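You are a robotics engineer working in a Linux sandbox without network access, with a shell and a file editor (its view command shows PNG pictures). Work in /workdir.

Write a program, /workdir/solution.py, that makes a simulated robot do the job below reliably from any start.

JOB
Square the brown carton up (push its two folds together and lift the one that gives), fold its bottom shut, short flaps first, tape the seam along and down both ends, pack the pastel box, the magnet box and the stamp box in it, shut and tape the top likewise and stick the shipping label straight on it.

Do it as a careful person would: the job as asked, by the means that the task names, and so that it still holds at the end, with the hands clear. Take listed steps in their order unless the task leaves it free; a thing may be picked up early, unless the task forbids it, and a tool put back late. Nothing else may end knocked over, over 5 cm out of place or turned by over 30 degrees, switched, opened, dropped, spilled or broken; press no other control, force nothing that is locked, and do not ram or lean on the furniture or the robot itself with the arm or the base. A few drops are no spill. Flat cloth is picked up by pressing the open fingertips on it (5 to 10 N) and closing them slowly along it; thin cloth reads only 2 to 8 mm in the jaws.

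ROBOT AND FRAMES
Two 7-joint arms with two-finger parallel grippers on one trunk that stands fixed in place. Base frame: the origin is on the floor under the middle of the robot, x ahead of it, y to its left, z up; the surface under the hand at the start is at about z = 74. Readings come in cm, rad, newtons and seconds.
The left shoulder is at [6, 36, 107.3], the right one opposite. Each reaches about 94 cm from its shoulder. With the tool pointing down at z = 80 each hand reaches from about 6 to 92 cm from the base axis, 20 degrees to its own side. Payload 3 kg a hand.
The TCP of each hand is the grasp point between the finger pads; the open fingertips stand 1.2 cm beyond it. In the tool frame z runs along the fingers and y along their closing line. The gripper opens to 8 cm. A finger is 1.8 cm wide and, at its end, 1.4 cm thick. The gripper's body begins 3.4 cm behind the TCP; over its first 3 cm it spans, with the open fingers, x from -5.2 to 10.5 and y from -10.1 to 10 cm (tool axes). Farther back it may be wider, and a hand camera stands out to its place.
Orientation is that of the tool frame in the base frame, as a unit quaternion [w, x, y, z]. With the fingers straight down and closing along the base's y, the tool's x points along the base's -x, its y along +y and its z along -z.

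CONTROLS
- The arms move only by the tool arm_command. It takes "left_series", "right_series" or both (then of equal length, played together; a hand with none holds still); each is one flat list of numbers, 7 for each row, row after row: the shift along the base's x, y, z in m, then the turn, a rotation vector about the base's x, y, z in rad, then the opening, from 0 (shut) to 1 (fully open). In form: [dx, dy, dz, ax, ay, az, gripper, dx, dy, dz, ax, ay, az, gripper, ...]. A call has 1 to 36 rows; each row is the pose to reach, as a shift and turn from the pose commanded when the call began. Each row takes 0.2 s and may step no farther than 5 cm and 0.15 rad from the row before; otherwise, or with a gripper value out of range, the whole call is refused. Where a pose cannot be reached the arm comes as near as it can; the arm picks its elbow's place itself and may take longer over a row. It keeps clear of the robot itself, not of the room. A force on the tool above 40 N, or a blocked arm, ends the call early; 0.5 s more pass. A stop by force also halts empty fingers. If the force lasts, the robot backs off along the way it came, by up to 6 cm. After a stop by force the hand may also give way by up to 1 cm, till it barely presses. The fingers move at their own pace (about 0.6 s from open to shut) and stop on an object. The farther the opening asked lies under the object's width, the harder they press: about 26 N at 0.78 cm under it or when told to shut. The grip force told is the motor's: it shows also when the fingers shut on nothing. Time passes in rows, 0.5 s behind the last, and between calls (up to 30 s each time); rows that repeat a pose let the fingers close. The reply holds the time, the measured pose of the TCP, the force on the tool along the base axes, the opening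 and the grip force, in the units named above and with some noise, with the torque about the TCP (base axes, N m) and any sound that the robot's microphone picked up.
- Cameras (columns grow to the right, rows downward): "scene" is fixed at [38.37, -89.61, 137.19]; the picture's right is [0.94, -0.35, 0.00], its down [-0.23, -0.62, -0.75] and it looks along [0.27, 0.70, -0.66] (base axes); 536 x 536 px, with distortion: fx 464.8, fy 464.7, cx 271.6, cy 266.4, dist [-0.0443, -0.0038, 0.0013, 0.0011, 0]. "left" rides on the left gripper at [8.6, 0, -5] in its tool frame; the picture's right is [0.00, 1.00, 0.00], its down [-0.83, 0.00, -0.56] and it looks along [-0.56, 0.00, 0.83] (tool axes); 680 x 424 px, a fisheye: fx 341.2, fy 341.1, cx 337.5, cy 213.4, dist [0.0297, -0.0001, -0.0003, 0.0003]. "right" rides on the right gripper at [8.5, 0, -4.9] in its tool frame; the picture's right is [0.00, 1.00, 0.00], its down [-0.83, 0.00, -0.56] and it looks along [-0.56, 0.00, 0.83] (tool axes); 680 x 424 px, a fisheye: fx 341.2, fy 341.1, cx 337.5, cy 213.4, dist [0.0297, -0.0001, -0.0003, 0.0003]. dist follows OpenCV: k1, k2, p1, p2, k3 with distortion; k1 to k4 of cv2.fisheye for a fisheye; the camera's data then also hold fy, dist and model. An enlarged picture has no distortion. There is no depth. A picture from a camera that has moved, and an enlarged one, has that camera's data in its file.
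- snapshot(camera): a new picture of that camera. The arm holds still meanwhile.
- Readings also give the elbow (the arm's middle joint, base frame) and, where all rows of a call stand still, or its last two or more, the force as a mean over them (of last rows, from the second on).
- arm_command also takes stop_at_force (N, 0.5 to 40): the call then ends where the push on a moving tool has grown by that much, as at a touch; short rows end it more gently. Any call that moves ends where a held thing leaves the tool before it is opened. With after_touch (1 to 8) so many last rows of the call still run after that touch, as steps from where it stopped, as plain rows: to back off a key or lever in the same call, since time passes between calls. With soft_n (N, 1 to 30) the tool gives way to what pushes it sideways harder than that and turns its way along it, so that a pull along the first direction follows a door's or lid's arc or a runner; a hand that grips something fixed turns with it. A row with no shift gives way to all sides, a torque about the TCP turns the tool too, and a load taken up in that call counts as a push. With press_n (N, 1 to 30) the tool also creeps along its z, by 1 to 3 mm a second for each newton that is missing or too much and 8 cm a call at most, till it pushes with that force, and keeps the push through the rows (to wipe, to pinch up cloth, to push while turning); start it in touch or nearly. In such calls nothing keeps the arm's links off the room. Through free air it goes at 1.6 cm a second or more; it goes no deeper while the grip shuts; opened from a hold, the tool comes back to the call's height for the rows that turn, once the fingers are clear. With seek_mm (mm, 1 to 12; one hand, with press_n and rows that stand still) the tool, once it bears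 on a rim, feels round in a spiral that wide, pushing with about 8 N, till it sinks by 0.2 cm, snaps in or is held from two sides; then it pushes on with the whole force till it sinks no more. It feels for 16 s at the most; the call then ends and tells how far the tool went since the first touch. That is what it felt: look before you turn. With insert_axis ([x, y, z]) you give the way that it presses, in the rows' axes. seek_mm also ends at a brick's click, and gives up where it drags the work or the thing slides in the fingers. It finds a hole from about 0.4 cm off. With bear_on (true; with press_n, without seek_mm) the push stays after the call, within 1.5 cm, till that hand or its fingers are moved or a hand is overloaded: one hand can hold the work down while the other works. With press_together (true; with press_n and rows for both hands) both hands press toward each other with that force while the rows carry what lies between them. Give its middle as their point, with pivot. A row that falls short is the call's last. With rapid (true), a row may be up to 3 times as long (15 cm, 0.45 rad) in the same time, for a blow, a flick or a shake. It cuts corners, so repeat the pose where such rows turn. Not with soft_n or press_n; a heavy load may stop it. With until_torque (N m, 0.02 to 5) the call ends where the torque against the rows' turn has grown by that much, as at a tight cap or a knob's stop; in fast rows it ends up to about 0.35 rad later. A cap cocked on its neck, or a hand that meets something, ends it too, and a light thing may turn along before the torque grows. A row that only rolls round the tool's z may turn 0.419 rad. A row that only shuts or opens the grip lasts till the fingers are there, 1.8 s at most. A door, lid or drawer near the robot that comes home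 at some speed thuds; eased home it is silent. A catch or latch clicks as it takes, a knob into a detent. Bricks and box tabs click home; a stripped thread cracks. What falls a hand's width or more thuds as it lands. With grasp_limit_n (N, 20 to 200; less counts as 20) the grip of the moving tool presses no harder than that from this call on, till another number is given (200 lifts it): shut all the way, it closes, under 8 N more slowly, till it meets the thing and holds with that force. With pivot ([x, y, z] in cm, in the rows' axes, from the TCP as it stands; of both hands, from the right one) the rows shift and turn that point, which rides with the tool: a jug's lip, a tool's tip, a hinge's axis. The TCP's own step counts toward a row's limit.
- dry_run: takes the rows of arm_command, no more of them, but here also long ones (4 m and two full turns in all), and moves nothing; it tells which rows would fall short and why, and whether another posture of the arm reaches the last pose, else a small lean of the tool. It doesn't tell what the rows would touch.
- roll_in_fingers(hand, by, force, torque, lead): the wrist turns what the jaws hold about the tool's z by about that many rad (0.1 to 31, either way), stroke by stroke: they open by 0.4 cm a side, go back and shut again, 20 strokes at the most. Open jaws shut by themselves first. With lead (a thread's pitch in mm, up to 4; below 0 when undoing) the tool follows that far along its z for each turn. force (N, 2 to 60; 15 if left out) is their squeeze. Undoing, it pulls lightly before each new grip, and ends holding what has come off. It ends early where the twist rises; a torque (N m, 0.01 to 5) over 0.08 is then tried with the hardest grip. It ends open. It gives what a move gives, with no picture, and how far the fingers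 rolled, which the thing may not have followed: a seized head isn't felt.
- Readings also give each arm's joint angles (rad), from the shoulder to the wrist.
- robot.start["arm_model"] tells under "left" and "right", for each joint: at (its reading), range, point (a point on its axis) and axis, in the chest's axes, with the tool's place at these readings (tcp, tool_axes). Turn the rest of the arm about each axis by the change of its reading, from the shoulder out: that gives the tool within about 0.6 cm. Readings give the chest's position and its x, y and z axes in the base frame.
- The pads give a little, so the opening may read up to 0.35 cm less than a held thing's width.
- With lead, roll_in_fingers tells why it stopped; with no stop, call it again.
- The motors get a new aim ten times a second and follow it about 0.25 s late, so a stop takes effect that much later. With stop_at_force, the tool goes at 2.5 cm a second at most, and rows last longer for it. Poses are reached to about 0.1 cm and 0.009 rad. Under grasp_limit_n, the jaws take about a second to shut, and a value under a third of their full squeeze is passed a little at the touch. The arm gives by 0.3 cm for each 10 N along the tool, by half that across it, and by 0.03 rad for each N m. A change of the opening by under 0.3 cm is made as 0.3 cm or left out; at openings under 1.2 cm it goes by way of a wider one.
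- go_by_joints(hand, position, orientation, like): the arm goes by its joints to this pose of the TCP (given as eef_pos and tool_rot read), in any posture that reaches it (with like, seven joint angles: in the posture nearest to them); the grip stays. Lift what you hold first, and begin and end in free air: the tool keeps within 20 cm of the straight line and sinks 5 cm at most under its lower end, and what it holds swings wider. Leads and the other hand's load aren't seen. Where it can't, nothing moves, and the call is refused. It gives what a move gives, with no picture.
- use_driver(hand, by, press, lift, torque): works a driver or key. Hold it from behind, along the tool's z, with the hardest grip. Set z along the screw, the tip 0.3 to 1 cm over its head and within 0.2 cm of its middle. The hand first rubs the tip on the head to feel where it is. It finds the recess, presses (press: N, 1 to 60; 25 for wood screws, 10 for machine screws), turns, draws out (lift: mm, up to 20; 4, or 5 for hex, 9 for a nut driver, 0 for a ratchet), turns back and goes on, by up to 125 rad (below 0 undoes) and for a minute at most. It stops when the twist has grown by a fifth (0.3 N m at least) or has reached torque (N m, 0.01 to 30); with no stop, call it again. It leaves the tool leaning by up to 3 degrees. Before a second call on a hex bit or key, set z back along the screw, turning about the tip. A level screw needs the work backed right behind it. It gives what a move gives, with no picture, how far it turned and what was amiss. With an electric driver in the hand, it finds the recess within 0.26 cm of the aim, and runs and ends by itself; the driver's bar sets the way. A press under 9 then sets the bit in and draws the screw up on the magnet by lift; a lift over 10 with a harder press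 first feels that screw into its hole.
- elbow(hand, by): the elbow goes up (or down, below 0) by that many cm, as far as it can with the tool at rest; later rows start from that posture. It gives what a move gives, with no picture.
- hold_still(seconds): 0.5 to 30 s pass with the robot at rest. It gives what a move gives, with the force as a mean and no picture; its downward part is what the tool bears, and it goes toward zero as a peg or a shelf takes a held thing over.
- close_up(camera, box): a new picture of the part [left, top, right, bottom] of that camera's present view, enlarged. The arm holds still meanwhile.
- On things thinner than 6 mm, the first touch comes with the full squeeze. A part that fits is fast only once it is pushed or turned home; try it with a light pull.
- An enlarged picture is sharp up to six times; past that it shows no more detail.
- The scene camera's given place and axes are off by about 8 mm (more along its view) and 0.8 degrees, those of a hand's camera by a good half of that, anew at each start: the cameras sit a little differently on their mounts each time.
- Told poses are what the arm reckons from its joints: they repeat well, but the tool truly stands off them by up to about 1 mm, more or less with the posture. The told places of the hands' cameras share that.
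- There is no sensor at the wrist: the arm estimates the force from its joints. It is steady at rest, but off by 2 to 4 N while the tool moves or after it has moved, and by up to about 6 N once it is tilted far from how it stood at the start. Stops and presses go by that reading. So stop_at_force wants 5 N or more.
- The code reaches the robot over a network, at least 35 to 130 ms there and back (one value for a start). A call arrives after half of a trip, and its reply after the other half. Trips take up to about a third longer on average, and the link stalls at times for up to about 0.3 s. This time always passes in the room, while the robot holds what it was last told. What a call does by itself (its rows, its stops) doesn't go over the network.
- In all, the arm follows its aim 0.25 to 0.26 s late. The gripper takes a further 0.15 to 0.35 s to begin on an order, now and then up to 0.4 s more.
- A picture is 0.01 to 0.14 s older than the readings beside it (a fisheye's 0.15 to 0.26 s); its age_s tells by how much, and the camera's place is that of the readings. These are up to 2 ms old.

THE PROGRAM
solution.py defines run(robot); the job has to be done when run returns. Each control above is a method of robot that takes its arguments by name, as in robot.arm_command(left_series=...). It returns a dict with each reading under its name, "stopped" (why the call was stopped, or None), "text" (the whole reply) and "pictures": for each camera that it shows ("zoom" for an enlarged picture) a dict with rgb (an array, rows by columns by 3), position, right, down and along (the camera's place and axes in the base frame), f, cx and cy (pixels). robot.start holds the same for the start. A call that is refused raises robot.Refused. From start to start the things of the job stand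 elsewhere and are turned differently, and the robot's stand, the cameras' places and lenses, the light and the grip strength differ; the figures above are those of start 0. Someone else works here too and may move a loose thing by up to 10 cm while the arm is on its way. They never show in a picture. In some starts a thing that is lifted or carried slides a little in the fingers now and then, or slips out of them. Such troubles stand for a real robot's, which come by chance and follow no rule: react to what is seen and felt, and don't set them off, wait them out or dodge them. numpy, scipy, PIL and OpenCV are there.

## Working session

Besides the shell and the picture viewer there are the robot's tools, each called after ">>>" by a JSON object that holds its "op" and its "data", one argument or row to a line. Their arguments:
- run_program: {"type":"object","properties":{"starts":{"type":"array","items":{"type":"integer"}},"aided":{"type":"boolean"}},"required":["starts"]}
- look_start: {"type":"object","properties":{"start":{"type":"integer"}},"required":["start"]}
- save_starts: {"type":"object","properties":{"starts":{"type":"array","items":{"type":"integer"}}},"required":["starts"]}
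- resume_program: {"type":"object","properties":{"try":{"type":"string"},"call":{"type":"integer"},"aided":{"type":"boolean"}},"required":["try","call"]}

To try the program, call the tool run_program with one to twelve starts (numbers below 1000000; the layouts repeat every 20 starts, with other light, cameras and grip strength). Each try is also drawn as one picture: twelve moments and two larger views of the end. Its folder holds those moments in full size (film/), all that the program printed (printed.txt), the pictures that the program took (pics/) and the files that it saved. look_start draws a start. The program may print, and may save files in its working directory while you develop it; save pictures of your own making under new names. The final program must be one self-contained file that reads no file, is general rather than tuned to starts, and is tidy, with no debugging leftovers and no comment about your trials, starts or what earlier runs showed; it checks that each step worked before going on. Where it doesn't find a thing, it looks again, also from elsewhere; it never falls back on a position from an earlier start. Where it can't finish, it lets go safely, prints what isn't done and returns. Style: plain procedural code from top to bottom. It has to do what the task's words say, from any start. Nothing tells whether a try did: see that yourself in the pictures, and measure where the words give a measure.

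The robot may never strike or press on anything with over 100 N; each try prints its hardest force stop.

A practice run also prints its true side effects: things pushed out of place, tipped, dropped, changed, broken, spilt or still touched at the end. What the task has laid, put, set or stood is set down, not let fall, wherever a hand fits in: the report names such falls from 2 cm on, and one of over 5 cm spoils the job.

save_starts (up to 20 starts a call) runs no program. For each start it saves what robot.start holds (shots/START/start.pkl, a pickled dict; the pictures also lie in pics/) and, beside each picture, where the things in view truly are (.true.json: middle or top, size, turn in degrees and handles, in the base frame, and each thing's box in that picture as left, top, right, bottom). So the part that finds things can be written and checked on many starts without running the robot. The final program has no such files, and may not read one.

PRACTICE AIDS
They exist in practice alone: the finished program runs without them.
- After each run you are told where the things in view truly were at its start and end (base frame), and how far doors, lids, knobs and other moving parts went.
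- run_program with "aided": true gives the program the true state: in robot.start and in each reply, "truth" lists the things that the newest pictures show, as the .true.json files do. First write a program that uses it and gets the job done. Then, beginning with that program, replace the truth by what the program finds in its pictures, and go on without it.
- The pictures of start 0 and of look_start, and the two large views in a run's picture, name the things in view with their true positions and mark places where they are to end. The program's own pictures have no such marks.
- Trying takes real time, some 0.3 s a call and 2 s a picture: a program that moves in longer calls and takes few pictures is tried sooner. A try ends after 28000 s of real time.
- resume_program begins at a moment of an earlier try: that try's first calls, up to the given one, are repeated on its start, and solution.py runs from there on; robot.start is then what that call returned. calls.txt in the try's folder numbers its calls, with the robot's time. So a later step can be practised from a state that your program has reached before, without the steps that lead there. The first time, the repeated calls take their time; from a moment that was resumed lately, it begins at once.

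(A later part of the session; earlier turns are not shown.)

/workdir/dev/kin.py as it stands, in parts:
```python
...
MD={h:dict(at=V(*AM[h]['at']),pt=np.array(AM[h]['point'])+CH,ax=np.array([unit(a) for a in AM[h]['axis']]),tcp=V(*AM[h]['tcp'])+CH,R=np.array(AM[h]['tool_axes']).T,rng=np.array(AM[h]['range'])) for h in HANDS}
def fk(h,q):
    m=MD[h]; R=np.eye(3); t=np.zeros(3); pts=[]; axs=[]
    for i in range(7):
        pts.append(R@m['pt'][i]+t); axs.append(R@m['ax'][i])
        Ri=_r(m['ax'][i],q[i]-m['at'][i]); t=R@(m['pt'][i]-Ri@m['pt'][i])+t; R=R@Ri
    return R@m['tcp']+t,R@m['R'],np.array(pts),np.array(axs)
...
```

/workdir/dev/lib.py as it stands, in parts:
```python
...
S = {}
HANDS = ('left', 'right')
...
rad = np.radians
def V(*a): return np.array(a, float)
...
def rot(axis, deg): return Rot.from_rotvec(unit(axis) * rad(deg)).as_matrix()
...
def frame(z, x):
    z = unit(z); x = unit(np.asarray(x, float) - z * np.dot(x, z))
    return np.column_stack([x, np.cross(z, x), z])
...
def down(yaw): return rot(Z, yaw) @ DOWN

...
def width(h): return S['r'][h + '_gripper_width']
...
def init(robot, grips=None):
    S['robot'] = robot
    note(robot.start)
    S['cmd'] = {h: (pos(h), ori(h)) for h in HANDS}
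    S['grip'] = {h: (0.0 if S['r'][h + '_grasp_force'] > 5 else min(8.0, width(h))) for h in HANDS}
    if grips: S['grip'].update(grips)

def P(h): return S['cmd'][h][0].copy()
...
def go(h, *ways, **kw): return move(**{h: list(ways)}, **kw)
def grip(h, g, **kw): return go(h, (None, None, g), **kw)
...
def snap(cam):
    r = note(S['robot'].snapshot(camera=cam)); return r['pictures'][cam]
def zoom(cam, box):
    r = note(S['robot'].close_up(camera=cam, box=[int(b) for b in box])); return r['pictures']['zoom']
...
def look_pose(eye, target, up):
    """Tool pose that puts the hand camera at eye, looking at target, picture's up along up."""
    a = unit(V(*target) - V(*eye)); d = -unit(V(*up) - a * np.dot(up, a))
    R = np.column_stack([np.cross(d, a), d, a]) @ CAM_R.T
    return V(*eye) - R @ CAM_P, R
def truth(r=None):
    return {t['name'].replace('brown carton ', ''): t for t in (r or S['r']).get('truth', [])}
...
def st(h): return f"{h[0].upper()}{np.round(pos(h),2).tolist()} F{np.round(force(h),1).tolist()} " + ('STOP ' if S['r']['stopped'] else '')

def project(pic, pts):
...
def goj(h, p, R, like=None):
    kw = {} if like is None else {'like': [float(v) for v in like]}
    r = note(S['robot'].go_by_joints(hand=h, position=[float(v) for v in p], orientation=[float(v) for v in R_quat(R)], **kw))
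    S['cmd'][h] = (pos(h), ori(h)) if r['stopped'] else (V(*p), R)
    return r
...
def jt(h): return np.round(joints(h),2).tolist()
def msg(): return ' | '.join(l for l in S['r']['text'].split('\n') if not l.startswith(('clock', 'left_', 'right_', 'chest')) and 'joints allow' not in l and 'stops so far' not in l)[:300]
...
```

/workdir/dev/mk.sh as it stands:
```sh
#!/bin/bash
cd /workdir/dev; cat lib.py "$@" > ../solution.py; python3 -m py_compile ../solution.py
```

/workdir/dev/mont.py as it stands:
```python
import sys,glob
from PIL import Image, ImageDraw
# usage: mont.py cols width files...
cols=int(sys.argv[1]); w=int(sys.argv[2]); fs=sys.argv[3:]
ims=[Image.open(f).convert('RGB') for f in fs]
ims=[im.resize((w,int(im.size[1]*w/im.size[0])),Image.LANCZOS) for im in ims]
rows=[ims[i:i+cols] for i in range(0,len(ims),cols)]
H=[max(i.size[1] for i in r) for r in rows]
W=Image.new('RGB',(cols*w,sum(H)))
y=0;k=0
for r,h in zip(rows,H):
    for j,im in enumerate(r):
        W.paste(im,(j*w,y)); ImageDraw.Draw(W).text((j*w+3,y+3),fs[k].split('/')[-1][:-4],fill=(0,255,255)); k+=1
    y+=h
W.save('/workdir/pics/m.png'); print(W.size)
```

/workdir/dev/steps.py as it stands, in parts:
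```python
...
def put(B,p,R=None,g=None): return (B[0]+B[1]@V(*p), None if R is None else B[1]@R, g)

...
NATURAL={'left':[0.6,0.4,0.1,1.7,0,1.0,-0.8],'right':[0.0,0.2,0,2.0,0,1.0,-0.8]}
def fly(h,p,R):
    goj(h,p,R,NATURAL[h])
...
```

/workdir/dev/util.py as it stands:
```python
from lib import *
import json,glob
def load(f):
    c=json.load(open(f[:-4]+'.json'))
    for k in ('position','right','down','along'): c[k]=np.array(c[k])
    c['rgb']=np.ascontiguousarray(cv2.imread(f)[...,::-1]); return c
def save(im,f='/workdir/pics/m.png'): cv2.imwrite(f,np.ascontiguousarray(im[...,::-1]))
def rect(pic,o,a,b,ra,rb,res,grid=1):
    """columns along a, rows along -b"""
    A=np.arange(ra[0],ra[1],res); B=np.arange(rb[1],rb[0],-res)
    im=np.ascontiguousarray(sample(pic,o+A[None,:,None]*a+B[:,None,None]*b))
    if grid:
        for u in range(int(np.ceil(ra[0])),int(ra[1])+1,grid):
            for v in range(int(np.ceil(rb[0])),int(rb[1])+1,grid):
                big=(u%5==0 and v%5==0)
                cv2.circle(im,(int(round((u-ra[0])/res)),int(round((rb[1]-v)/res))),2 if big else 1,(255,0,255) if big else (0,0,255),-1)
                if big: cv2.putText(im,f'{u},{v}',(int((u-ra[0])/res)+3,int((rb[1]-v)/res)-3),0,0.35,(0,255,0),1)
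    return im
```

View /workdir/pics/m.png

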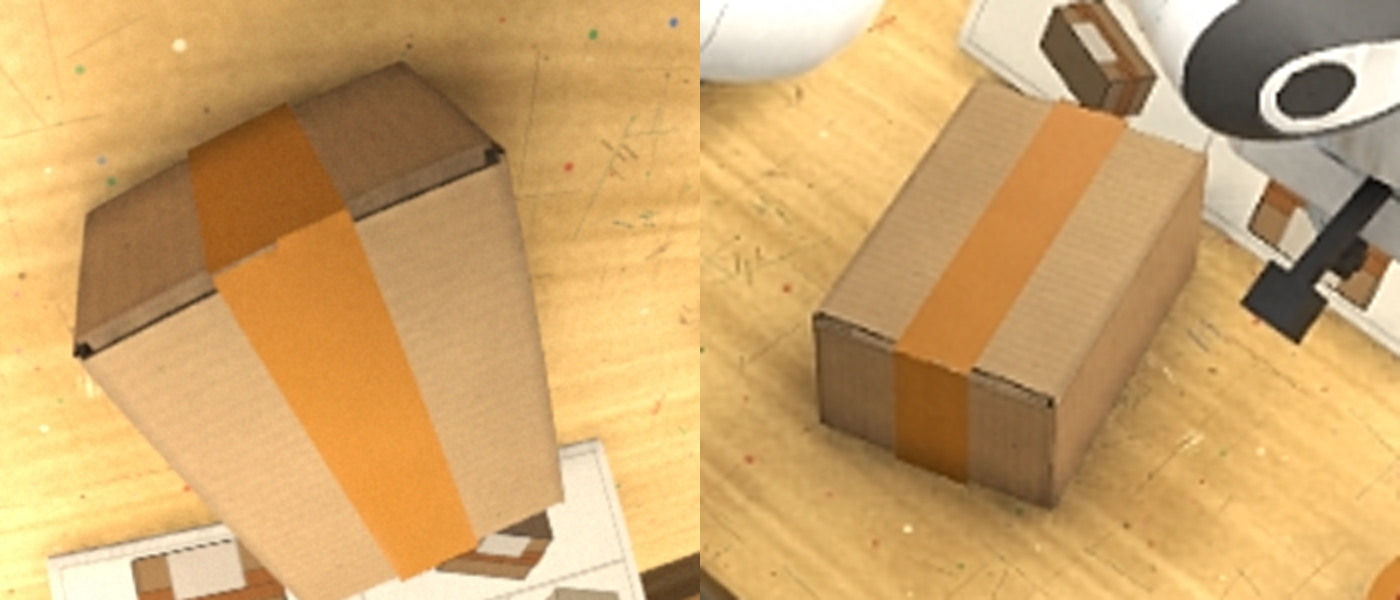

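```bash
cd /workdir/dev; cat > e34.py <<'EOF'
def lab():
    t=truth().get('shipping label'); print('  lab',t and {k:v for k,v in t.items() if k not in('name','box')})
def pinch_R(az,dip,side):
    z=rot(Z,az)@V(np.cos(rad(dip)),0,-np.sin(rad(dip))); return frame(z,side*rot(Z,az)@Y)
def run(robot):
    init(robot,{'left':8,'right':5})
    R=pinch_R(0,37,1); tip=V(45.5+1.6,12.8,81.5); g=tip-R[:,2]*1.2
    p,Rr=look_pose(V(47,-14,96),V(48,12.8,81),Z); fly('right',V(45,-35,110),down(0))
    try: fly('right',p,Rr)
    except Exception as e: print(e)
    fly('left',g+V(-8,0,12),R); print(jt('left'))
    go('left',(g+V(-6,0,-0.5),R,4),(g-Z*0.5,),step=1.5); print(st('left'),msg()); snap('right'); lab()
    go('left',(g,None,0),step=0.3); grip('left',0); print(st('left'),width('left'),msg()); snap('right'); snap('left'); lab()
    go('left',(g+V(-3,0,1),),step=0.7); print(st('left'),width('left'),msg()); snap('right'); lab()
    go('left',(g+V(-10,0,4),),step=0.7); print(st('left'),width('left'),msg()); snap('right'); lab()
    go('left',(g+V(-10,0,14),),step=1.5); print(st('left'),width('left'),msg()); snap('right'); snap('left'); lab()
EOF
./mk.sh steps.py e34.py
```

```text
(no output)
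```

>>> {"op": "resume_program", "data": {
  "try": "042_start12",
  "call": 311,
  "aided": true
}}

```text
start 12: the program crashed; ended at 569 s after 3 calls; force stops 1, the hardest at 40 N; side effects: parcel back top is still touched; picture: runs/043_start12/film.png
truly, at the start (base frame, cm): brown carton middle [45.3, -21.1, 74.2], turned -91.0 degrees; pastel box middle [35.9, 8.7, 75.3], turned -77.0 degrees; brown carton inside top [40.8, -21.0, 81.8], turned -91.0 degrees; magnet box middle [46.0, -1.3, 75.6], turned 80.0 degrees; stamp box middle [59.0, -2.4, 75.8], turned 85.0 degrees; shipping label middle [51.2, 12.8, 81.5], turned -90.0 degrees; brown carton back top flap middle [53.8, -36.3, 75.1], turned to 0.0 degrees (shut 90.0, open 0.0); brown carton back wall middle [44.9, -36.1, 75.1], turned to 178.0 degrees (shut 90.0, open 0.0); carton leaflet middle [76.6, -24.3, 87.3], turned -90.0 degrees; brown carton right wall middle [44.9, -39.6, 74.4], turned to 2.0 degrees (shut 90.0, open 0.0); brown carton front top flap middle [54.1, -21.3, 74.2], turned to 0.0 degrees (shut 90.0, open 0.0); brown carton left top flap middle [53.8, -17.8, 74.8], turned to 0.0 degrees (shut 90.0, open 0.0); label feeder middle [53.8, 12.8, 77.7], turned -90.0 degrees; brown carton left wall middle [45.3, -17.6, 74.8], turned to 2.0 degrees (shut 90.0, open 0.0); brown carton back bottom flap middle [36.1, -35.9, 75.1], turned to 0.0 degrees (shut 90.0, open 0.0); brown carton right bottom flap middle [36.4, -39.4, 74.4], turned to -0.0 degrees (shut 90.0, open 0.0)
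truly, at the end (base frame, cm): brown carton middle [54.4, -31.1, 79.2], turned -162.0 degrees; shipping label middle [51.2, 12.8, 81.5], turned -90.0 degrees; brown carton right top flap middle [45.0, -26.0, 83.5], turned to 96.6 degrees (shut 90.0, open 0.0); brown carton back top flap middle [50.7, -20.2, 84.3], turned to 90.7 degrees (shut 90.0, open 0.0); brown carton right wall middle [41.4, -27.2, 79.2], turned to 89.0 degrees (shut 90.0, open 0.0); brown carton front top flap middle [53.3, -27.5, 84.3], turned to 90.5 degrees (shut 90.0, open 0.0); brown carton back wall middle [49.6, -16.6, 79.2], turned to 91.0 degrees (shut 90.0, open 0.0); brown carton left wall middle [62.7, -20.5, 79.2], turned to 89.0 degrees (shut 90.0, open 0.0); carton leaflet middle [77.9, -24.1, 87.3], turned -91.0 degrees; label feeder middle [53.8, 12.8, 77.7], turned -90.0 degrees; red tape gun middle [48.2, -60.5, 76.9], turned 11.0 degrees
truly, parts that move: brown carton back top flap turns from 90 (shut) to 0 (open) degrees: 0 at the start, 0 to 90.7 on the way, 90.7 at the end; brown carton back wall turns from 90 (shut) to 0 (open) degrees: 178 at the start, 91 to 178 on the way, 91 at the end; brown carton right wall turns from 90 (shut) to 0 (open) degrees: 2 at the start, 2 to 89 on the way, 89 at the end; brown carton front top flap turns from 90 (shut) to 0 (open) degrees: 0 at the start, 0 to 90.6 on the way, 90.5 at the end; brown carton left top flap turns from 90 (shut) to 0 (open) degrees: 0 at the start, 0 to 94.7 on the way, 94.6 at the end; brown carton left wall turns from 90 (shut) to 0 (open) degrees: 2 at the start, 2 to 89 on the way, 89 at the end; brown carton back bottom flap turns from 90 (shut) to 0 (open) degrees: 0 at the start, 0 to 0 on the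 way, 0 at the end; brown carton right bottom flap turns from 90 (shut) to 0 (open) degrees: -0 at the start, -0 to -0 on the way, -0 at the end
Traceback (most recent call last):
  File "solution.py", line 375, in run
    fly('left',g+V(-8,0,12),R); print(jt('left'))
    ~~~^^^^^^^^^^^^^^^^^^^^^^^
  File "solution.py", line 260, in fly
    goj(h,p,R,NATURAL[h])
    ~~~^^^^^^^^^^^^^^^^^^
  File "solution.py", line 143, in goj
    r = note(S['robot'].go_by_joints(hand=h, position=[float(v) for v in p], orientation=[float(v) for v in R_quat(R)], **kw))
             ~~~~~~~~~~~~~~~~~~~~~~~^^^^^^^^^^^^^^^^^^^^^^^^^^^^^^^^^^^^^^^^^^^^^^^^^^^^^^^^^^^^^^^^^^^^^^^^^^^^^^^^^^^^^^^^^
Refused: it found no way there; nothing moved
```

```bash
cd /workdir/dev; cat > e34.py <<'EOF'
def lab():
    t=truth().get('shipping label'); print('  lab',t and {k:v for k,v in t.items() if k not in('name','box','size')})
def pinch_R(az,dip,side):
    z=rot(Z,az)@V(np.cos(rad(dip)),0,-np.sin(rad(dip))); return frame(z,side*rot(Z,az)@Y)
def see(p,n=45):
    u,v=project(S['scene'],p); zoom('scene',[u-n,v-n,u+n,v+n]); lab()
def run(robot):
    init(robot,{'left':8,'right':5})
    R=pinch_R(0,37,1); tip=V(45.5+1.6,12.8,81.5); g=tip-R[:,2]*1.2
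    fly('right',V(25,-62,100),down(0)); S['scene']=snap('scene')
    fly('left',g+V(-8,0,12),R); print(jt('left'))
    go('left',(g+V(-6,0,-0.5),R,4),(g-Z*0.5,),step=1.5); print(st('left'),msg()); see(tip)
    go('left',(g,None,0),step=0.3); grip('left',0); print(st('left'),width('left'),msg()); snap('left'); see(tip)
    go('left',(g+V(-3,0,1),),step=0.7); print(st('left'),width('left'),msg()); see(tip)
    go('left',(g+V(-10,0,4),),step=0.7); print(st('left'),width('left'),msg()); see(P('left'))
    go('left',(g+V(-10,0,14),),step=1.5); print(st('left'),width('left'),msg()); snap('left'); see(P('left'))
EOF
./mk.sh steps.py e34.py
```

```text
(no output)
```

>>> {"op": "resume_program", "data": {
  "try": "042_start12",
  "call": 311,
  "aided": true
}}

```text
start 12: the program crashed; ended at 567 s after 3 calls; force stops 0; side effects: none; picture: runs/044_start12/film.png
truly, at the start (base frame, cm): brown carton middle [45.3, -21.1, 74.2], turned -91.0 degrees; pastel box middle [35.9, 8.7, 75.3], turned -77.0 degrees; brown carton inside top [40.8, -21.0, 81.8], turned -91.0 degrees; magnet box middle [46.0, -1.3, 75.6], turned 80.0 degrees; stamp box middle [59.0, -2.4, 75.8], turned 85.0 degrees; shipping label middle [51.2, 12.8, 81.5], turned -90.0 degrees; brown carton back top flap middle [53.8, -36.3, 75.1], turned to 0.0 degrees (shut 90.0, open 0.0); brown carton back wall middle [44.9, -36.1, 75.1], turned to 178.0 degrees (shut 90.0, open 0.0); carton leaflet middle [76.6, -24.3, 87.3], turned -90.0 degrees; brown carton right wall middle [44.9, -39.6, 74.4], turned to 2.0 degrees (shut 90.0, open 0.0); brown carton front top flap middle [54.1, -21.3, 74.2], turned to 0.0 degrees (shut 90.0, open 0.0); brown carton left top flap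 middle [53.8, -17.8, 74.8], turned to 0.0 degrees (shut 90.0, open 0.0); label feeder middle [53.8, 12.8, 77.7], turned -90.0 degrees; brown carton left wall middle [45.3, -17.6, 74.8], turned to 2.0 degrees (shut 90.0, open 0.0); brown carton back bottom flap middle [36.1, -35.9, 75.1], turned to 0.0 degrees (shut 90.0, open 0.0); brown carton right bottom flap middle [36.4, -39.4, 74.4], turned to -0.0 degrees (shut 90.0, open 0.0)
truly, at the end (base frame, cm): brown carton middle [54.7, -31.3, 79.2], turned -162.0 degrees; shipping label middle [51.2, 12.8, 81.5], turned -90.0 degrees; red tape gun middle [48.2, -60.5, 76.9], turned 11.0 degrees; label feeder middle [53.8, 12.8, 77.7], turned -90.0 degrees; brown carton right wall middle [41.5, -27.5, 79.2], turned to 89.0 degrees (shut 90.0, open 0.0); brown carton right top flap middle [45.1, -26.3, 83.5], turned to 95.8 degrees (shut 90.0, open 0.0)
truly, parts that move: brown carton back top flap turns from 90 (shut) to 0 (open) degrees: 0 at the start, 0 to 90.6 on the way, 90.6 at the end; brown carton back wall turns from 90 (shut) to 0 (open) degrees: 178 at the start, 178 to 178 on the way, 178 at the end; brown carton right wall turns from 90 (shut) to 0 (open) degrees: 2 at the start, 2 to 89 on the way, 89 at the end; brown carton front top flap turns from 90 (shut) to 0 (open) degrees: 0 at the start, 0 to 90.5 on the way, 90.5 at the end; brown carton left top flap turns from 90 (shut) to 0 (open) degrees: 0 at the start, 0 to 94.7 on the way, 94.7 at the end; brown carton left wall turns from 90 (shut) to 0 (open) degrees: 2 at the start, 2 to 2 on the way, 2 at the end; brown carton back bottom flap turns from 90 (shut) to 0 (open) degrees: 0 at the start, 0 to 0 on the way, 0 at the end; brown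 carton right bottom flap turns from 90 (shut) to 0 (open) degrees: -0 at the start, -0 to -0 on the way, -0 at the end
Traceback (most recent call last):
  File "solution.py", line 375, in run
    fly('left',g+V(-8,0,12),R); print(jt('left'))
    ~~~^^^^^^^^^^^^^^^^^^^^^^^
  File "solution.py", line 260, in fly
    goj(h,p,R,NATURAL[h])
    ~~~^^^^^^^^^^^^^^^^^^
  File "solution.py", line 143, in goj
    r = note(S['robot'].go_by_joints(hand=h, position=[float(v) for v in p], orientation=[float(v) for v in R_quat(R)], **kw))
             ~~~~~~~~~~~~~~~~~~~~~~~^^^^^^^^^^^^^^^^^^^^^^^^^^^^^^^^^^^^^^^^^^^^^^^^^^^^^^^^^^^^^^^^^^^^^^^^^^^^^^^^^^^^^^^^^
Refused: it found no way there; nothing moved
```

```bash
cd /workdir/dev; cat > k5.py <<'EOF'
from kin import *
import json,glob
for h in HANDS: print(h,np.round(MD[h]['rng'],2).tolist()); 
print(np.round(MD['left']['pt'],1).tolist(), np.round(MD['left']['ax'],2).tolist(), MD['left']['at'],MD['left']['tcp'])
for q in ([0,0,0,0,0,0,0],): 
    p,R,pts,ax=fk('left',V(*q)); print(np.round(pts,1).tolist(),np.round(ax,2).tolist(),np.round(p,1),np.round(R,2))
for s in range(20):
    T={}
    for f in glob.glob(f'/workdir/shots/{s}/pics/*.true.json'):
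        for t in json.load(open(f))['things']: T[t['name']]=t
    print(s,*[(k[:5],T[k]['centre'][:2],T[k]['yaw']) if k in T else '-' for k in ('shipping label','label feeder')])
EOF
python3 k5.py
```

```text
left [[-2.86, 2.86], [-1.73, 1.73], [-2.86, 2.86], [0.1, 3.04], [-2.86, 2.86], [-0.58, 3.12], [-3.65, 2.08]]
right [[-2.86, 2.86], [-1.73, 1.73], [-2.86, 2.86], [0.1, 3.04], [-2.86, 2.86], [-0.58, 3.12], [-3.65, 2.08]]
[[6.0, 36.0, 107.3], [6.0, 36.0, 107.3], [16.5, 31.0, 136.7], [23.1, 27.1, 133.6], [55.3, 8.3, 121.1], [55.3, 8.3, 121.1], [62.9, 3.9, 110.4]] [[0.0, 0.0, -1.0], [0.43, 0.9, 0.0], [-0.33, 0.16, -0.93], [0.5, 0.87, -0.03], [-0.74, 0.44, 0.51], [0.51, 0.86, 0.0], [0.0, -0.0, 1.0]] [ 0.44611  0.37804  0.07749  1.73049 -0.03351  1.03463  0.53529] [ 62.86   3.86 100.39]
[[6.0, 36.0, 107.3], [6.0, 36.0, 107.3], [6.0, 36.0, 138.9], [14.3, 36.0, 138.9], [6.0, 36.0, 177.3], [6.0, 36.0, 177.3], [-2.8, 36.0, 188.0]] [[0.0, 0.0, -1.0], [0.0, 1.0, 0.0], [-0.0, 0.0, -1.0], [0.0, 1.0, 0.0], [-0.0, -0.0, -1.0], [0.0, 1.0, -0.0], [0.0, -0.0, -1.0]] [ -2.8  36.  198. ] [[ 1.  0. -0.]
 [-0.  1.  0.]
 [ 0. -0.  1.]]
0 ('shipp', [72.0, 2.5], -90.0) ('label', [74.6, 2.5], -90.0)
1 ('shipp', [71.9, 20.2], -59.0) ('label', [74.1, 21.6], -59.0)
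2 ('shipp', [78.7, 15.3], -106.0) ('label', [81.2, 14.5], -106.0)
3 ('shipp', [69.0, 11.2], -93.0) ('label', [71.6, 11.0], -93.0)
4 ('shipp', [66.7, 3.5], -85.0) ('label', [69.2, 3.7], -85.0)
5 ('shipp', [60.6, 16.4], -102.0) ('label', [63.2, 15.9], -102.0)
6 ('shipp', [59.5, 16.7], -89.0) ('label', [62.1, 16.8], -89.0)
7 ('shipp', [73.7, 6.7], -95.0) -
8 ('shipp', [68.6, 13.4], -100.0) -
9 ('shipp', [63.8, 10.7], -97.0) ('label', [66.4, 10.4], -97.0)
10 ('shipp', [64.3, 4.0], -84.0) ('label', [66.9, 4.2], -84.0)
11 ('shipp', [54.9, 23.4], -70.0) ('label', [57.3, 24.3], -70.0)
12 ('shipp', [51.2, 12.8], -90.0) ('label', [53.8, 12.8], -90.0)
13 ('shipp', [80.3, 14.7], -61.0) ('label', [82.6, 15.9], -61.0)
14 ('shipp', [78.3, 1.8], -121.0) -
15 ('shipp', [66.5, 16.9], -75.0) ('label', [69.0, 17.6], -75.0)
16 ('shipp', [60.1, 10.9], -96.0) ('label', [62.7, 10.7], -96.0)
17 ('shipp', [69.3, 10.1], -79.0) ('label', [71.8, 10.6], -79.0)
18 ('shipp', [72.7, 21.8], -55.0) ('label', [74.8, 23.3], -55.0)
19 ('shipp', [77.4, 8.8], -97.0) ('label', [79.9, 8.5], -97.0)
```

```bash
cd /workdir/dev; cat >> lib.py <<'EOF'

SHOULDER={'left':V(6,36,107.3),'right':V(6,-36,107.3)}
Q_LO=V(-2.86,-1.73,-2.86,0.1,-2.86,-0.58,-3.65); Q_HI=V(2.86,1.73,2.86,3.04,2.86,3.12,2.08)
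def postures(h,p,R):
    """All postures that reach the pose, sampled over the last joint: (joints, elbows, wrists)."""
    q7=np.linspace(Q_LO[6],Q_HI[6],240); c,s=np.cos(q7)[:,None],np.sin(q7)[:,None]
    x6=c*R[:,0]+s*R[:,1]; y6=-s*R[:,0]+c*R[:,1]
    w=p+8.8*x6-20.7*R[:,2]-SHOULDER[h]; d=np.linalg.norm(w,axis=1); n=w/d[:,None]
    a,b=np.hypot(8.25,31.6),np.hypot(8.25,38.4)
    with np.errstate(invalid='ignore'):
        q4=np.arccos((d*d-a*a-b*b)/(2*a*b))+np.arctan2(8.25,31.6)+np.arctan2(8.25,38.4)
        wx=8.25*np.cos(q4)-31.6*np.sin(q4)-8.25; wz=8.25*np.sin(q4)+31.6*np.cos(q4)+38.4
        nx,nz=(n*x6).sum(1),n@R[:,2]
        spread=np.arccos(wz/d/np.hypot(nx,nz))
    out=[]
    for k in (1,-1):
        t=(np.arctan2(nx,nz)+k*spread)[:,None]
        z4=np.sin(t)*x6+np.cos(t)*R[:,2]; x4=(w-wz[:,None]*z4)/wx[:,None]; y4=np.cross(z4,x4)
        q6=(-t[:,0]+1)%(2*np.pi)-1; q5=np.arctan2((y6*x4).sum(1),(y6*y4).sum(1))
        c4,s4=np.cos(q4)[:,None],np.sin(q4)[:,None]
        z3=c4*z4-s4*x4; x3=c4*x4+s4*z4
        for m in (1,-1):
            q=np.stack([np.arctan2(-m*z3[:,1],m*z3[:,0]),m*np.arccos(np.clip(z3[:,2],-1,1)),np.arctan2(-m*y4[:,2],-m*x3[:,2]),q4,q5,q6,q7],1)
            out.append(np.hstack([q,SHOULDER[h]+8.25*x3+31.6*z3,SHOULDER[h]+w]))
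    out=np.vstack(out); out=out[np.all((out[:,:7]>Q_LO)&(out[:,:7]<Q_HI),1)]
    return out[:,:7],out[:,7:10],out[:,10:]
def posture(h,p,R):
    """The most natural posture for a pose, with its cost (None, 99 if there is none)."""
    q,e,w=postures(h,p,R)
    if not len(q): return None,99.0
    room=np.minimum(q-Q_LO,Q_HI-q).min(1)
    n=w-SHOULDER[h]; n/=np.linalg.norm(n,axis=1)[:,None]
    o=e-SHOULDER[h]; o-=n*(o*n).sum(1)[:,None]; up=Z-n*n[:,2:]
    swing=np.arccos(np.clip((o*up).sum(1)/np.linalg.norm(o,axis=1)/np.linalg.norm(up,axis=1),-1,1))
    cost=swing**2+0.25*(q[:,4]/1.5)**2+0.1*q[:,2]**2+(np.maximum(0,0.3-room)/0.2)**2+(np.maximum(0,0.85-q[:,3])/0.2)**2
    i=np.argmin(cost); return q[i],cost[i]
EOF
cat > k6.py <<'EOF'
from kin import *
import time
for h in HANDS:
  for q in ([0.6,0.4,0.1,1.7,0,1.0,0.6],[1.0,-0.4,-0.7,2.2,1.3,0.3,-2.0]):
    p,R,_,_=fk(h,V(*q)); t=time.time(); qs,e,w=postures(h,p,R); t=time.time()-t
    print(len(qs),np.abs(qs-q).max(1).min(),max(np.linalg.norm(fk(h,k)[0]-p)+np.abs(fk(h,k)[1]-R).max() for k in qs[::7]),t,np.round(posture(h,p,R)[0],2))
def pinch_R(az,dip,side):
    z=rot(Z,az)@V(np.cos(rad(dip)),0,-np.sin(rad(dip))); return frame(z,side*rot(Z,az)@Y)
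for p in (V(46,12.8,82),V(38,12.8,86),V(55,16,82),V(74,15,82),V(46,-22,87),V(56,-22,87)):
    print(p)
    for dip in (35,45,55,65):
        print(dip,' | '.join(' '.join(f"{min(9.9,posture('left',p,pinch_R(az,dip,sd))[1]):.1f}" for az in (-90,-60,-30,0,20,35)) for sd in (1,-1)))
EOF
python3 k6.py
```

```text
88 0.022977579495906994 0.015253137157720729 0.001949310302734375 [ 0.69  0.4  -0.01  1.7   0.05  1.    0.57]
312 0.01728913545552868 0.025818586625572317 0.0009429454803466797 [ 0.68 -0.32 -0.45  2.19  1.42  0.42 -2.04]
88 1.2051882845188282 85.97301673333082 0.0010955333709716797 [-0.66  0.4  -0.03  1.7  -0.03  1.   -0.58]
343 0.8403578113514509 26.081376839898567 0.0009005069732666016 [-1.32 -0.57  0.92  2.25 -0.95  0.12  1.79]
[46.  12.8 82. ]
35 1.2 0.6 9.9 0.6 0.4 0.3 | 0.4 0.6 9.9 0.6 0.4 0.3
45 0.8 0.7 2.0 0.6 0.4 0.2 | 0.3 0.6 2.0 0.6 0.4 0.2
55 0.5 0.7 0.9 0.5 0.3 0.2 | 0.2 0.5 0.9 0.5 0.3 0.2
65 0.2 0.1 0.1 0.1 0.2 0.1 | 0.2 0.1 0.1 0.1 0.2 0.1
[38.  12.8 86. ]
35 1.2 1.0 9.9 0.7 0.3 0.2 | 0.4 1.0 9.9 0.7 0.3 0.2
45 1.0 0.9 1.5 0.6 0.3 0.2 | 0.5 0.7 1.5 0.6 0.6 0.2
55 0.9 0.9 0.9 0.6 0.4 0.2 | 0.5 0.6 0.9 0.6 0.4 0.2
65 0.5 0.2 0.6 0.4 0.4 0.2 | 0.4 0.4 0.6 0.4 0.4 0.2
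[55. 16. 82.]
35 1.1 0.6 2.9 0.7 0.4 0.3 | 0.2 0.5 2.7 0.7 0.4 0.3
45 0.7 0.6 1.7 0.6 0.4 0.3 | 0.2 0.4 1.0 0.6 0.4 0.3
55 0.4 0.3 0.9 0.5 0.3 0.2 | 0.1 0.3 0.7 0.5 0.3 0.2
65 0.1 0.2 0.0 0.1 0.2 0.1 | 0.1 0.2 0.0 0.1 0.2 0.1
[74. 15. 82.]
35 0.8 1.0 0.9 0.6 0.4 0.3 | 0.1 0.3 0.7 0.6 0.4 0.3
45 0.4 0.4 0.2 0.2 0.3 0.2 | 0.1 0.2 0.2 0.2 0.3 0.2
55 0.2 0.1 0.1 0.1 0.1 0.1 | 0.1 0.1 0.1 0.1 0.1 0.1
65 0.0 0.0 0.0 0.0 0.0 0.0 | 0.0 0.0 0.0 0.1 0.1 0.0
[ 46. -22.  87.]
35 0.8 1.4 0.5 0.2 0.1 0.1 | 0.4 0.9 0.5 0.2 0.1 0.1
45 0.4 0.1 0.3 0.2 0.1 0.1 | 0.3 0.1 0.3 0.2 0.1 0.1
55 0.1 0.0 0.1 0.1 0.1 0.0 | 0.1 0.0 0.1 0.1 0.1 0.0
65 0.0 0.0 0.0 0.0 0.0 0.0 | 0.0 0.0 0.2 0.0 0.0 0.0
[ 56. -22.  87.]
35 0.7 0.6 0.3 0.2 0.1 0.1 | 0.3 0.6 0.3 0.2 0.1 0.1
45 0.2 0.1 0.2 0.1 0.1 0.1 | 0.2 0.1 0.2 0.1 0.1 0.1
55 0.1 0.0 0.1 0.1 0.1 0.0 | 0.1 0.0 0.2 0.1 0.1 0.0
65 0.0 0.0 0.0 0.0 0.0 0.0 | 0.0 0.0 0.1 0.1 0.0 0.0
```

```bash
cd /workdir/dev; python3 - <<'EOF'
s=open('lib.py').read()
s=s.replace('''    """All postures that reach the pose, sampled over the last joint: (joints, elbows, wrists)."""
''','''    """All postures that reach the pose, sampled over the last joint: (joints, elbows, wrists)."""
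    if h=='right':
        m=V(1,-1,1); q,e,w=postures('left',p*m,R*np.outer(m,m)); return q,e*m,w*m
''')
open('lib.py','w').write(s)
s=open('steps.py').read()
s=s.replace("goj(h,p,R,NATURAL[h])","goj(h,p,R,posture(h,p,R)[0])")
open('steps.py','w').write(s)
EOF
python3 k6.py | head -4; ./mk.sh steps.py e34.py
```

```text
88 0.022977579495906994 0.015253137157720729 0.0015997886657714844 [ 0.69  0.4  -0.01  1.7   0.05  1.    0.57]
312 0.01728913545552868 0.025818586625572317 0.0009386539459228516 [ 0.68 -0.32 -0.45  2.19  1.42  0.42 -2.04]
88 0.022678802272351375 0.023215785794824844 0.0009930133819580078 [ 0.69  0.4  -0.01  1.7   0.05  1.    0.57]
312 0.01923339218831077 0.034133718652110456 0.0008959770202636719 [ 0.69 -0.32 -0.46  2.19  1.42  0.41 -2.04]
```

>>> {"op": "resume_program", "data": {
  "try": "042_start12",
  "call": 311,
  "aided": true
}}

```text
start 12: the program ran to its end; ended at 585 s after 16 calls; force stops 0; side effects: parcel label is still touched; picture: runs/045_start12/film.png
truly, at the start (base frame, cm): brown carton middle [45.3, -21.1, 74.2], turned -91.0 degrees; pastel box middle [35.9, 8.7, 75.3], turned -77.0 degrees; brown carton inside top [40.8, -21.0, 81.8], turned -91.0 degrees; magnet box middle [46.0, -1.3, 75.6], turned 80.0 degrees; stamp box middle [59.0, -2.4, 75.8], turned 85.0 degrees; shipping label middle [51.2, 12.8, 81.5], turned -90.0 degrees; brown carton back top flap middle [53.8, -36.3, 75.1], turned to 0.0 degrees (shut 90.0, open 0.0); brown carton back wall middle [44.9, -36.1, 75.1], turned to 178.0 degrees (shut 90.0, open 0.0); carton leaflet middle [76.6, -24.3, 87.3], turned -90.0 degrees; brown carton right wall middle [44.9, -39.6, 74.4], turned to 2.0 degrees (shut 90.0, open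 0.0); brown carton front top flap middle [54.1, -21.3, 74.2], turned to 0.0 degrees (shut 90.0, open 0.0); brown carton left top flap middle [53.8, -17.8, 74.8], turned to 0.0 degrees (shut 90.0, open 0.0); label feeder middle [53.8, 12.8, 77.7], turned -90.0 degrees; brown carton left wall middle [45.3, -17.6, 74.8], turned to 2.0 degrees (shut 90.0, open 0.0); brown carton back bottom flap middle [36.1, -35.9, 75.1], turned to 0.0 degrees (shut 90.0, open 0.0); brown carton right bottom flap middle [36.4, -39.4, 74.4], turned to -0.0 degrees (shut 90.0, open 0.0)
truly, at the end (base frame, cm): brown carton middle [54.7, -31.3, 79.2], turned -162.0 degrees; shipping label middle [40.5, 12.6, 91.7], turned -92.0 degrees; label feeder middle [53.8, 12.8, 77.7], turned -90.0 degrees; red tape gun middle [48.2, -60.5, 76.9], turned 11.0 degrees; brown carton back wall middle [49.7, -16.8, 79.2], turned to 91.0 degrees (shut 90.0, open 0.0); brown carton back top flap middle [50.9, -20.4, 84.3], turned to 90.6 degrees (shut 90.0, open 0.0); brown carton right top flap middle [45.1, -26.3, 83.5], turned to 95.8 degrees (shut 90.0, open 0.0); brown carton left top flap middle [59.2, -21.8, 83.6], turned to 94.7 degrees (shut 90.0, open 0.0); brown carton right wall middle [41.5, -27.5, 79.2], turned to 89.0 degrees (shut 90.0, open 0.0)
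truly, parts that move: brown carton back top flap turns from 90 (shut) to 0 (open) degrees: 0 at the start, 0 to 90.6 on the way, 90.6 at the end; brown carton back wall turns from 90 (shut) to 0 (open) degrees: 178 at the start, 91 to 178 on the way, 91 at the end; brown carton right wall turns from 90 (shut) to 0 (open) degrees: 2 at the start, 2 to 89 on the way, 89 at the end; brown carton front top flap turns from 90 (shut) to 0 (open) degrees: 0 at the start, 0 to 90.5 on the way, 90.5 at the end; brown carton left top flap turns from 90 (shut) to 0 (open) degrees: 0 at the start, 0 to 94.7 on the way, 94.7 at the end; brown carton left wall turns from 90 (shut) to 0 (open) degrees: 2 at the start, 2 to 89 on the way, 89 at the end; brown carton back bottom flap turns from 90 (shut) to 0 (open) degrees: 0 at the start, 0 to 90 on the way, 90 at the end; brown carton right bottom flap turns from 90 (shut) to 0 (open) degrees: -0 at the start, -0 to -0 on the way, -0 at the end
[0.19, -0.34, 0.54, 2.85, -1.89, 0.44, 0.96]
L[46.1, 12.83, 81.65] F[-0.1, -3.4, -1.5]  
  lab {'centre': [51.2, 12.8, 81.5], 'yaw': -90.0, 'tilt': 0, 'foot_top_z': [81.4, 81.6]}
L[46.19, 12.77, 82.64] F[2.0, -0.8, 7.0]  0.51 
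  lab {'centre': [51.6, 12.8, 82.0], 'yaw': -90.0, 'tilt': 0, 'foot_top_z': [81.5, 82.5]}
L[43.14, 12.81, 83.21] F[2.3, -1.5, -1.9]  0.02 
  lab {'centre': [48.0, 12.7, 83.0], 'yaw': -92.0, 'tilt': 42, 'foot_top_z': [80.4, 85.5]}
L[36.1, 12.85, 86.13] F[1.7, -1.6, -1.1]  0.02 
  lab {'centre': [40.7, 12.6, 81.8], 'yaw': -92.0, 'tilt': 45, 'foot_top_z': [77.8, 85.9]}
L[36.14, 12.77, 96.2] F[1.5, 0.0, -2.4]  0.02 
  lab {'centre': [40.5, 12.6, 91.7], 'yaw': -92.0, 'tilt': 50, 'foot_top_z': [87.5, 95.9]}
```

```bash
cd /workdir; ls runs/045_start12/pics | tr '\n' ' '; tail -1 runs/045_start12/calls.txt; python3 dev/mont.py 4 380 runs/045_start12/pics/*zoom.png runs/045_start12/pics/*left.png
```

```text
384_scene.json 384_scene.png 386_scene.json 386_scene.png 389_zoom.json 389_zoom.png 392_left.json 392_left.png 393_zoom.json 393_zoom.png 395_zoom.json 395_zoom.png 397_zoom.json 397_zoom.png 399_left.json 399_left.png 400_zoom.json 400_zoom.png 327 584.7 s close_up
(1520, 760)
```

View /workdir/pics/m.png

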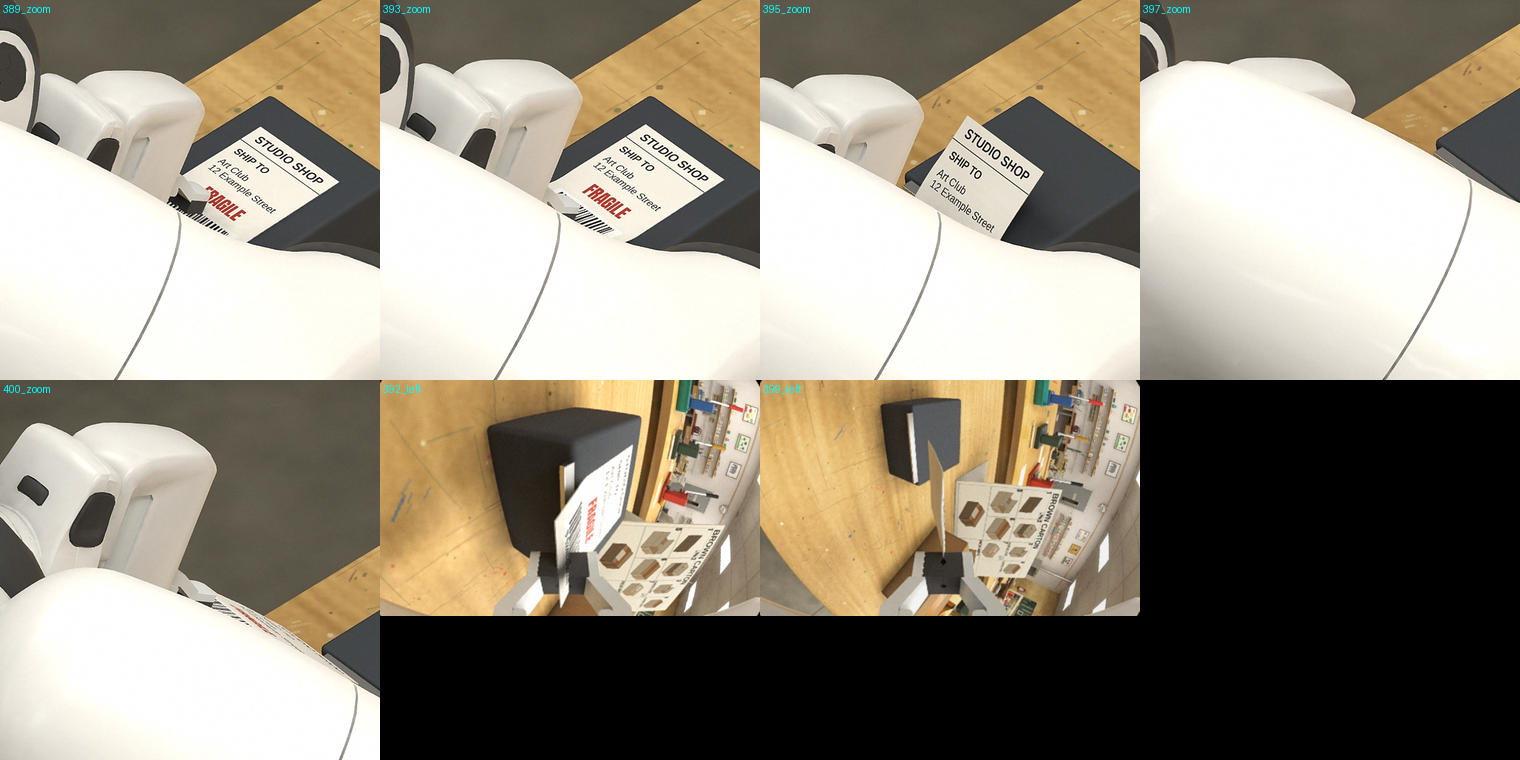

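```bash
cd /workdir/dev; cat > e35.py <<'EOF'
def lab(tag=''):
    snap('right'); t=truth().get('shipping label'); B=S['B']
    print(tag,st('left'),width('left'),msg()[:50],t and (np.round(B[1].T@(V(*t['centre'])-B[0]),1).tolist(),t['yaw'],t['tilt'],t['foot_top_z']))
def pinch_R(az,dip,side):
    z=rot(Z,az)@V(np.cos(rad(dip)),0,-np.sin(rad(dip))); return frame(z,side*rot(Z,az)@Y)
def run(robot):
    init(robot,{'left':0,'right':5})
    B=S['B']=(V(52.2,-24.0,74),rot(Z,18)); top=10.5
    def at(u,h,dip,g=0):
        R=pinch_R(0,dip,1); return put(B,V(u,3.3,top+h)-R[:,2]*1.2,R,g)
    def arc(a,dip,L=10.2): return at(5.7-L*np.cos(rad(a)),L*np.sin(rad(a)),dip)
    fly('right',*put(B,V(1,-17,20),rot(X,22)@down(90))[:2]); grip('right',8)
    w=at(-1,16,37); go('left',(P('left')+Z*6,),w,step=3,turn=0.1); print(jt('left')); lab()
    go('left',at(-0.9,9,37),step=1.5); lab()
    go('left',arc(48,37),step=0.5); lab()
    go('left',arc(40,37),arc(30,37,10),step=0.5); lab()
    go('left',arc(20,40,9.9),step=0.5); lab()
    go('left',arc(8,47,9.8),step=0.5); lab()
    go('left',at(-3.8,1.8,47,1.2),step=0.3); lab()
    go('left',at(-7,2.0,47,1.2),step=0.5); lab()
    go('left',at(-12,6,47,1.2),step=1); lab()
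EOF
./mk.sh steps.py e35.py
```

```text
(no output)
```

>>> {"op": "resume_program", "data": {
  "try": "045_start12",
  "call": 327,
  "aided": true
}}

```text
start 12: the program ran to its end; ended at 608 s after 20 calls; force stops 0; side effects: none; picture: runs/046_start12/film.png
truly, at the start (base frame, cm): brown carton middle [45.3, -21.1, 74.2], turned -91.0 degrees; pastel box middle [35.9, 8.7, 75.3], turned -77.0 degrees; brown carton inside top [40.8, -21.0, 81.8], turned -91.0 degrees; magnet box middle [46.0, -1.3, 75.6], turned 80.0 degrees; stamp box middle [59.0, -2.4, 75.8], turned 85.0 degrees; shipping label middle [51.2, 12.8, 81.5], turned -90.0 degrees; brown carton back top flap middle [53.8, -36.3, 75.1], turned to 0.0 degrees (shut 90.0, open 0.0); brown carton back wall middle [44.9, -36.1, 75.1], turned to 178.0 degrees (shut 90.0, open 0.0); carton leaflet middle [76.6, -24.3, 87.3], turned -90.0 degrees; brown carton right wall middle [44.9, -39.6, 74.4], turned to 2.0 degrees (shut 90.0, open 0.0); brown carton front top flap middle [54.1, -21.3, 74.2], turned to 0.0 degrees (shut 90.0, open 0.0); brown carton left top flap middle [53.8, -17.8, 74.8], turned to 0.0 degrees (shut 90.0, open 0.0); label feeder middle [53.8, 12.8, 77.7], turned -90.0 degrees; brown carton left wall middle [45.3, -17.6, 74.8], turned to 2.0 degrees (shut 90.0, open 0.0); brown carton back bottom flap middle [36.1, -35.9, 75.1], turned to 0.0 degrees (shut 90.0, open 0.0); brown carton right bottom flap middle [36.4, -39.4, 74.4], turned to -0.0 degrees (shut 90.0, open 0.0)
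truly, at the end (base frame, cm): brown carton middle [54.7, -31.2, 79.2], turned -163.0 degrees; shipping label middle [51.8, -20.9, 84.5], turned -74.0 degrees; brown carton right top flap middle [45.2, -26.0, 83.5], turned to 95.7 degrees (shut 90.0, open 0.0); brown carton right wall middle [41.6, -27.2, 79.2], turned to 89.0 degrees (shut 90.0, open 0.0); brown carton back top flap middle [51.0, -20.2, 84.3], turned to 90.5 degrees (shut 90.0, open 0.0); brown carton front top flap middle [53.6, -27.6, 84.3], turned to 90.5 degrees (shut 90.0, open 0.0); brown carton back wall middle [49.9, -16.6, 79.2], turned to 91.0 degrees (shut 90.0, open 0.0); brown carton left top flap middle [59.3, -21.8, 83.6], turned to 94.3 degrees (shut 90.0, open 0.0); brown carton front bottom flap middle [53.6, -27.6, 74.2], turned to 90.0 degrees (shut 90.0, open 0.0); brown carton left wall middle [63.0, -20.6, 79.2], turned to 89.0 degrees (shut 90.0, open 0.0); carton leaflet middle [77.9, -24.1, 87.3], turned -91.0 degrees; red tape gun middle [48.2, -60.5, 76.9], turned 11.0 degrees; label feeder middle [53.8, 12.8, 77.7], turned -90.0 degrees
truly, parts that move: brown carton back top flap turns from 90 (shut) to 0 (open) degrees: 0 at the start, 0 to 90.6 on the way, 90.5 at the end; brown carton back wall turns from 90 (shut) to 0 (open) degrees: 178 at the start, 91 to 178 on the way, 91 at the end; brown carton right wall turns from 90 (shut) to 0 (open) degrees: 2 at the start, 2 to 89 on the way, 89 at the end; brown carton front top flap turns from 90 (shut) to 0 (open) degrees: 0 at the start, 0 to 90.5 on the way, 90.5 at the end; brown carton left top flap turns from 90 (shut) to 0 (open) degrees: 0 at the start, 0 to 94.7 on the way, 94.3 at the end; brown carton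 left wall turns from 90 (shut) to 0 (open) degrees: 2 at the start, 2 to 89 on the way, 89 at the end; brown carton back bottom flap turns from 90 (shut) to 0 (open) degrees: 0 at the start, 0 to 0 on the way, 0 at the end; brown carton right bottom flap turns from 90 (shut) to 0 (open) degrees: -0 at the start, -0 to -0 on the way, -0 at the end
[0.59, 0.67, 0.7, 1.56, -1.4, 1.4, 0.47]
 L[49.33, -21.37, 101.21] F[0.6, -1.9, 0.0]  0.02 taken ([2.4, 3.1, 22.7], -74.0, 49, [92.5, 100.8])
 L[49.38, -21.47, 94.2] F[2.0, -1.3, -0.1]  0.02 taken ([2.5, 3.1, 15.7], -74.0, 49, [85.5, 93.9])
 L[49.25, -21.51, 92.75] F[1.1, -1.8, 0.6]  0.02 taken ([2.5, 3.1, 14.5], -74.0, 46, [84.5, 92.5])
 L[47.46, -22.06, 90.23] F[2.3, -2.0, 0.4]  0.02 taken ([1.5, 3.1, 13.2], -74.0, 28, [84.4, 89.9])
 L[46.92, -22.3, 88.67] F[2.2, -1.4, 0.7]  0.02 taken ([1.1, 3.0, 12.4], -74.0, 18, [84.4, 88.3])
 L[46.56, -22.48, 87.27] F[1.2, -2.2, 10.5]  0.1 taken ([0.8, 3.0, 11.6], -74.0, 0, [84.4, 86.8])
 L[46.76, -22.32, 87.24] F[-0.3, -3.4, 1.1]  1.18 taken ([0.8, 3.1, 11.4], -74.0, 1, [84.4, 86.4])
 L[43.81, -23.3, 87.42] F[3.1, -2.1, 0.1]  1.18 taken ([0.6, 3.1, 10.5], -74.0, 1, [84.4, 84.6])
 L[39.1, -24.82, 91.38] F[1.1, -0.8, -1.0]  1.18 taken ([0.6, 3.1, 10.5], -74.0, 1, [84.4, 84.6])
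```

```bash
cd /workdir; tail -1 runs/046_start12/calls.txt; python3 - <<'EOF'
import sys; sys.path.insert(0,'dev')
from util import *
import glob
fs=sorted(glob.glob('runs/046_start12/pics/*_right.png'))
ims=[load(f)['rgb'][::-1,::-1][90:330,120:620] for f in fs]
save(np.vstack([np.hstack(ims[i:i+3]) for i in (0,3,6)]))
EOF
```

```text
347 607.7 s snapshot
```

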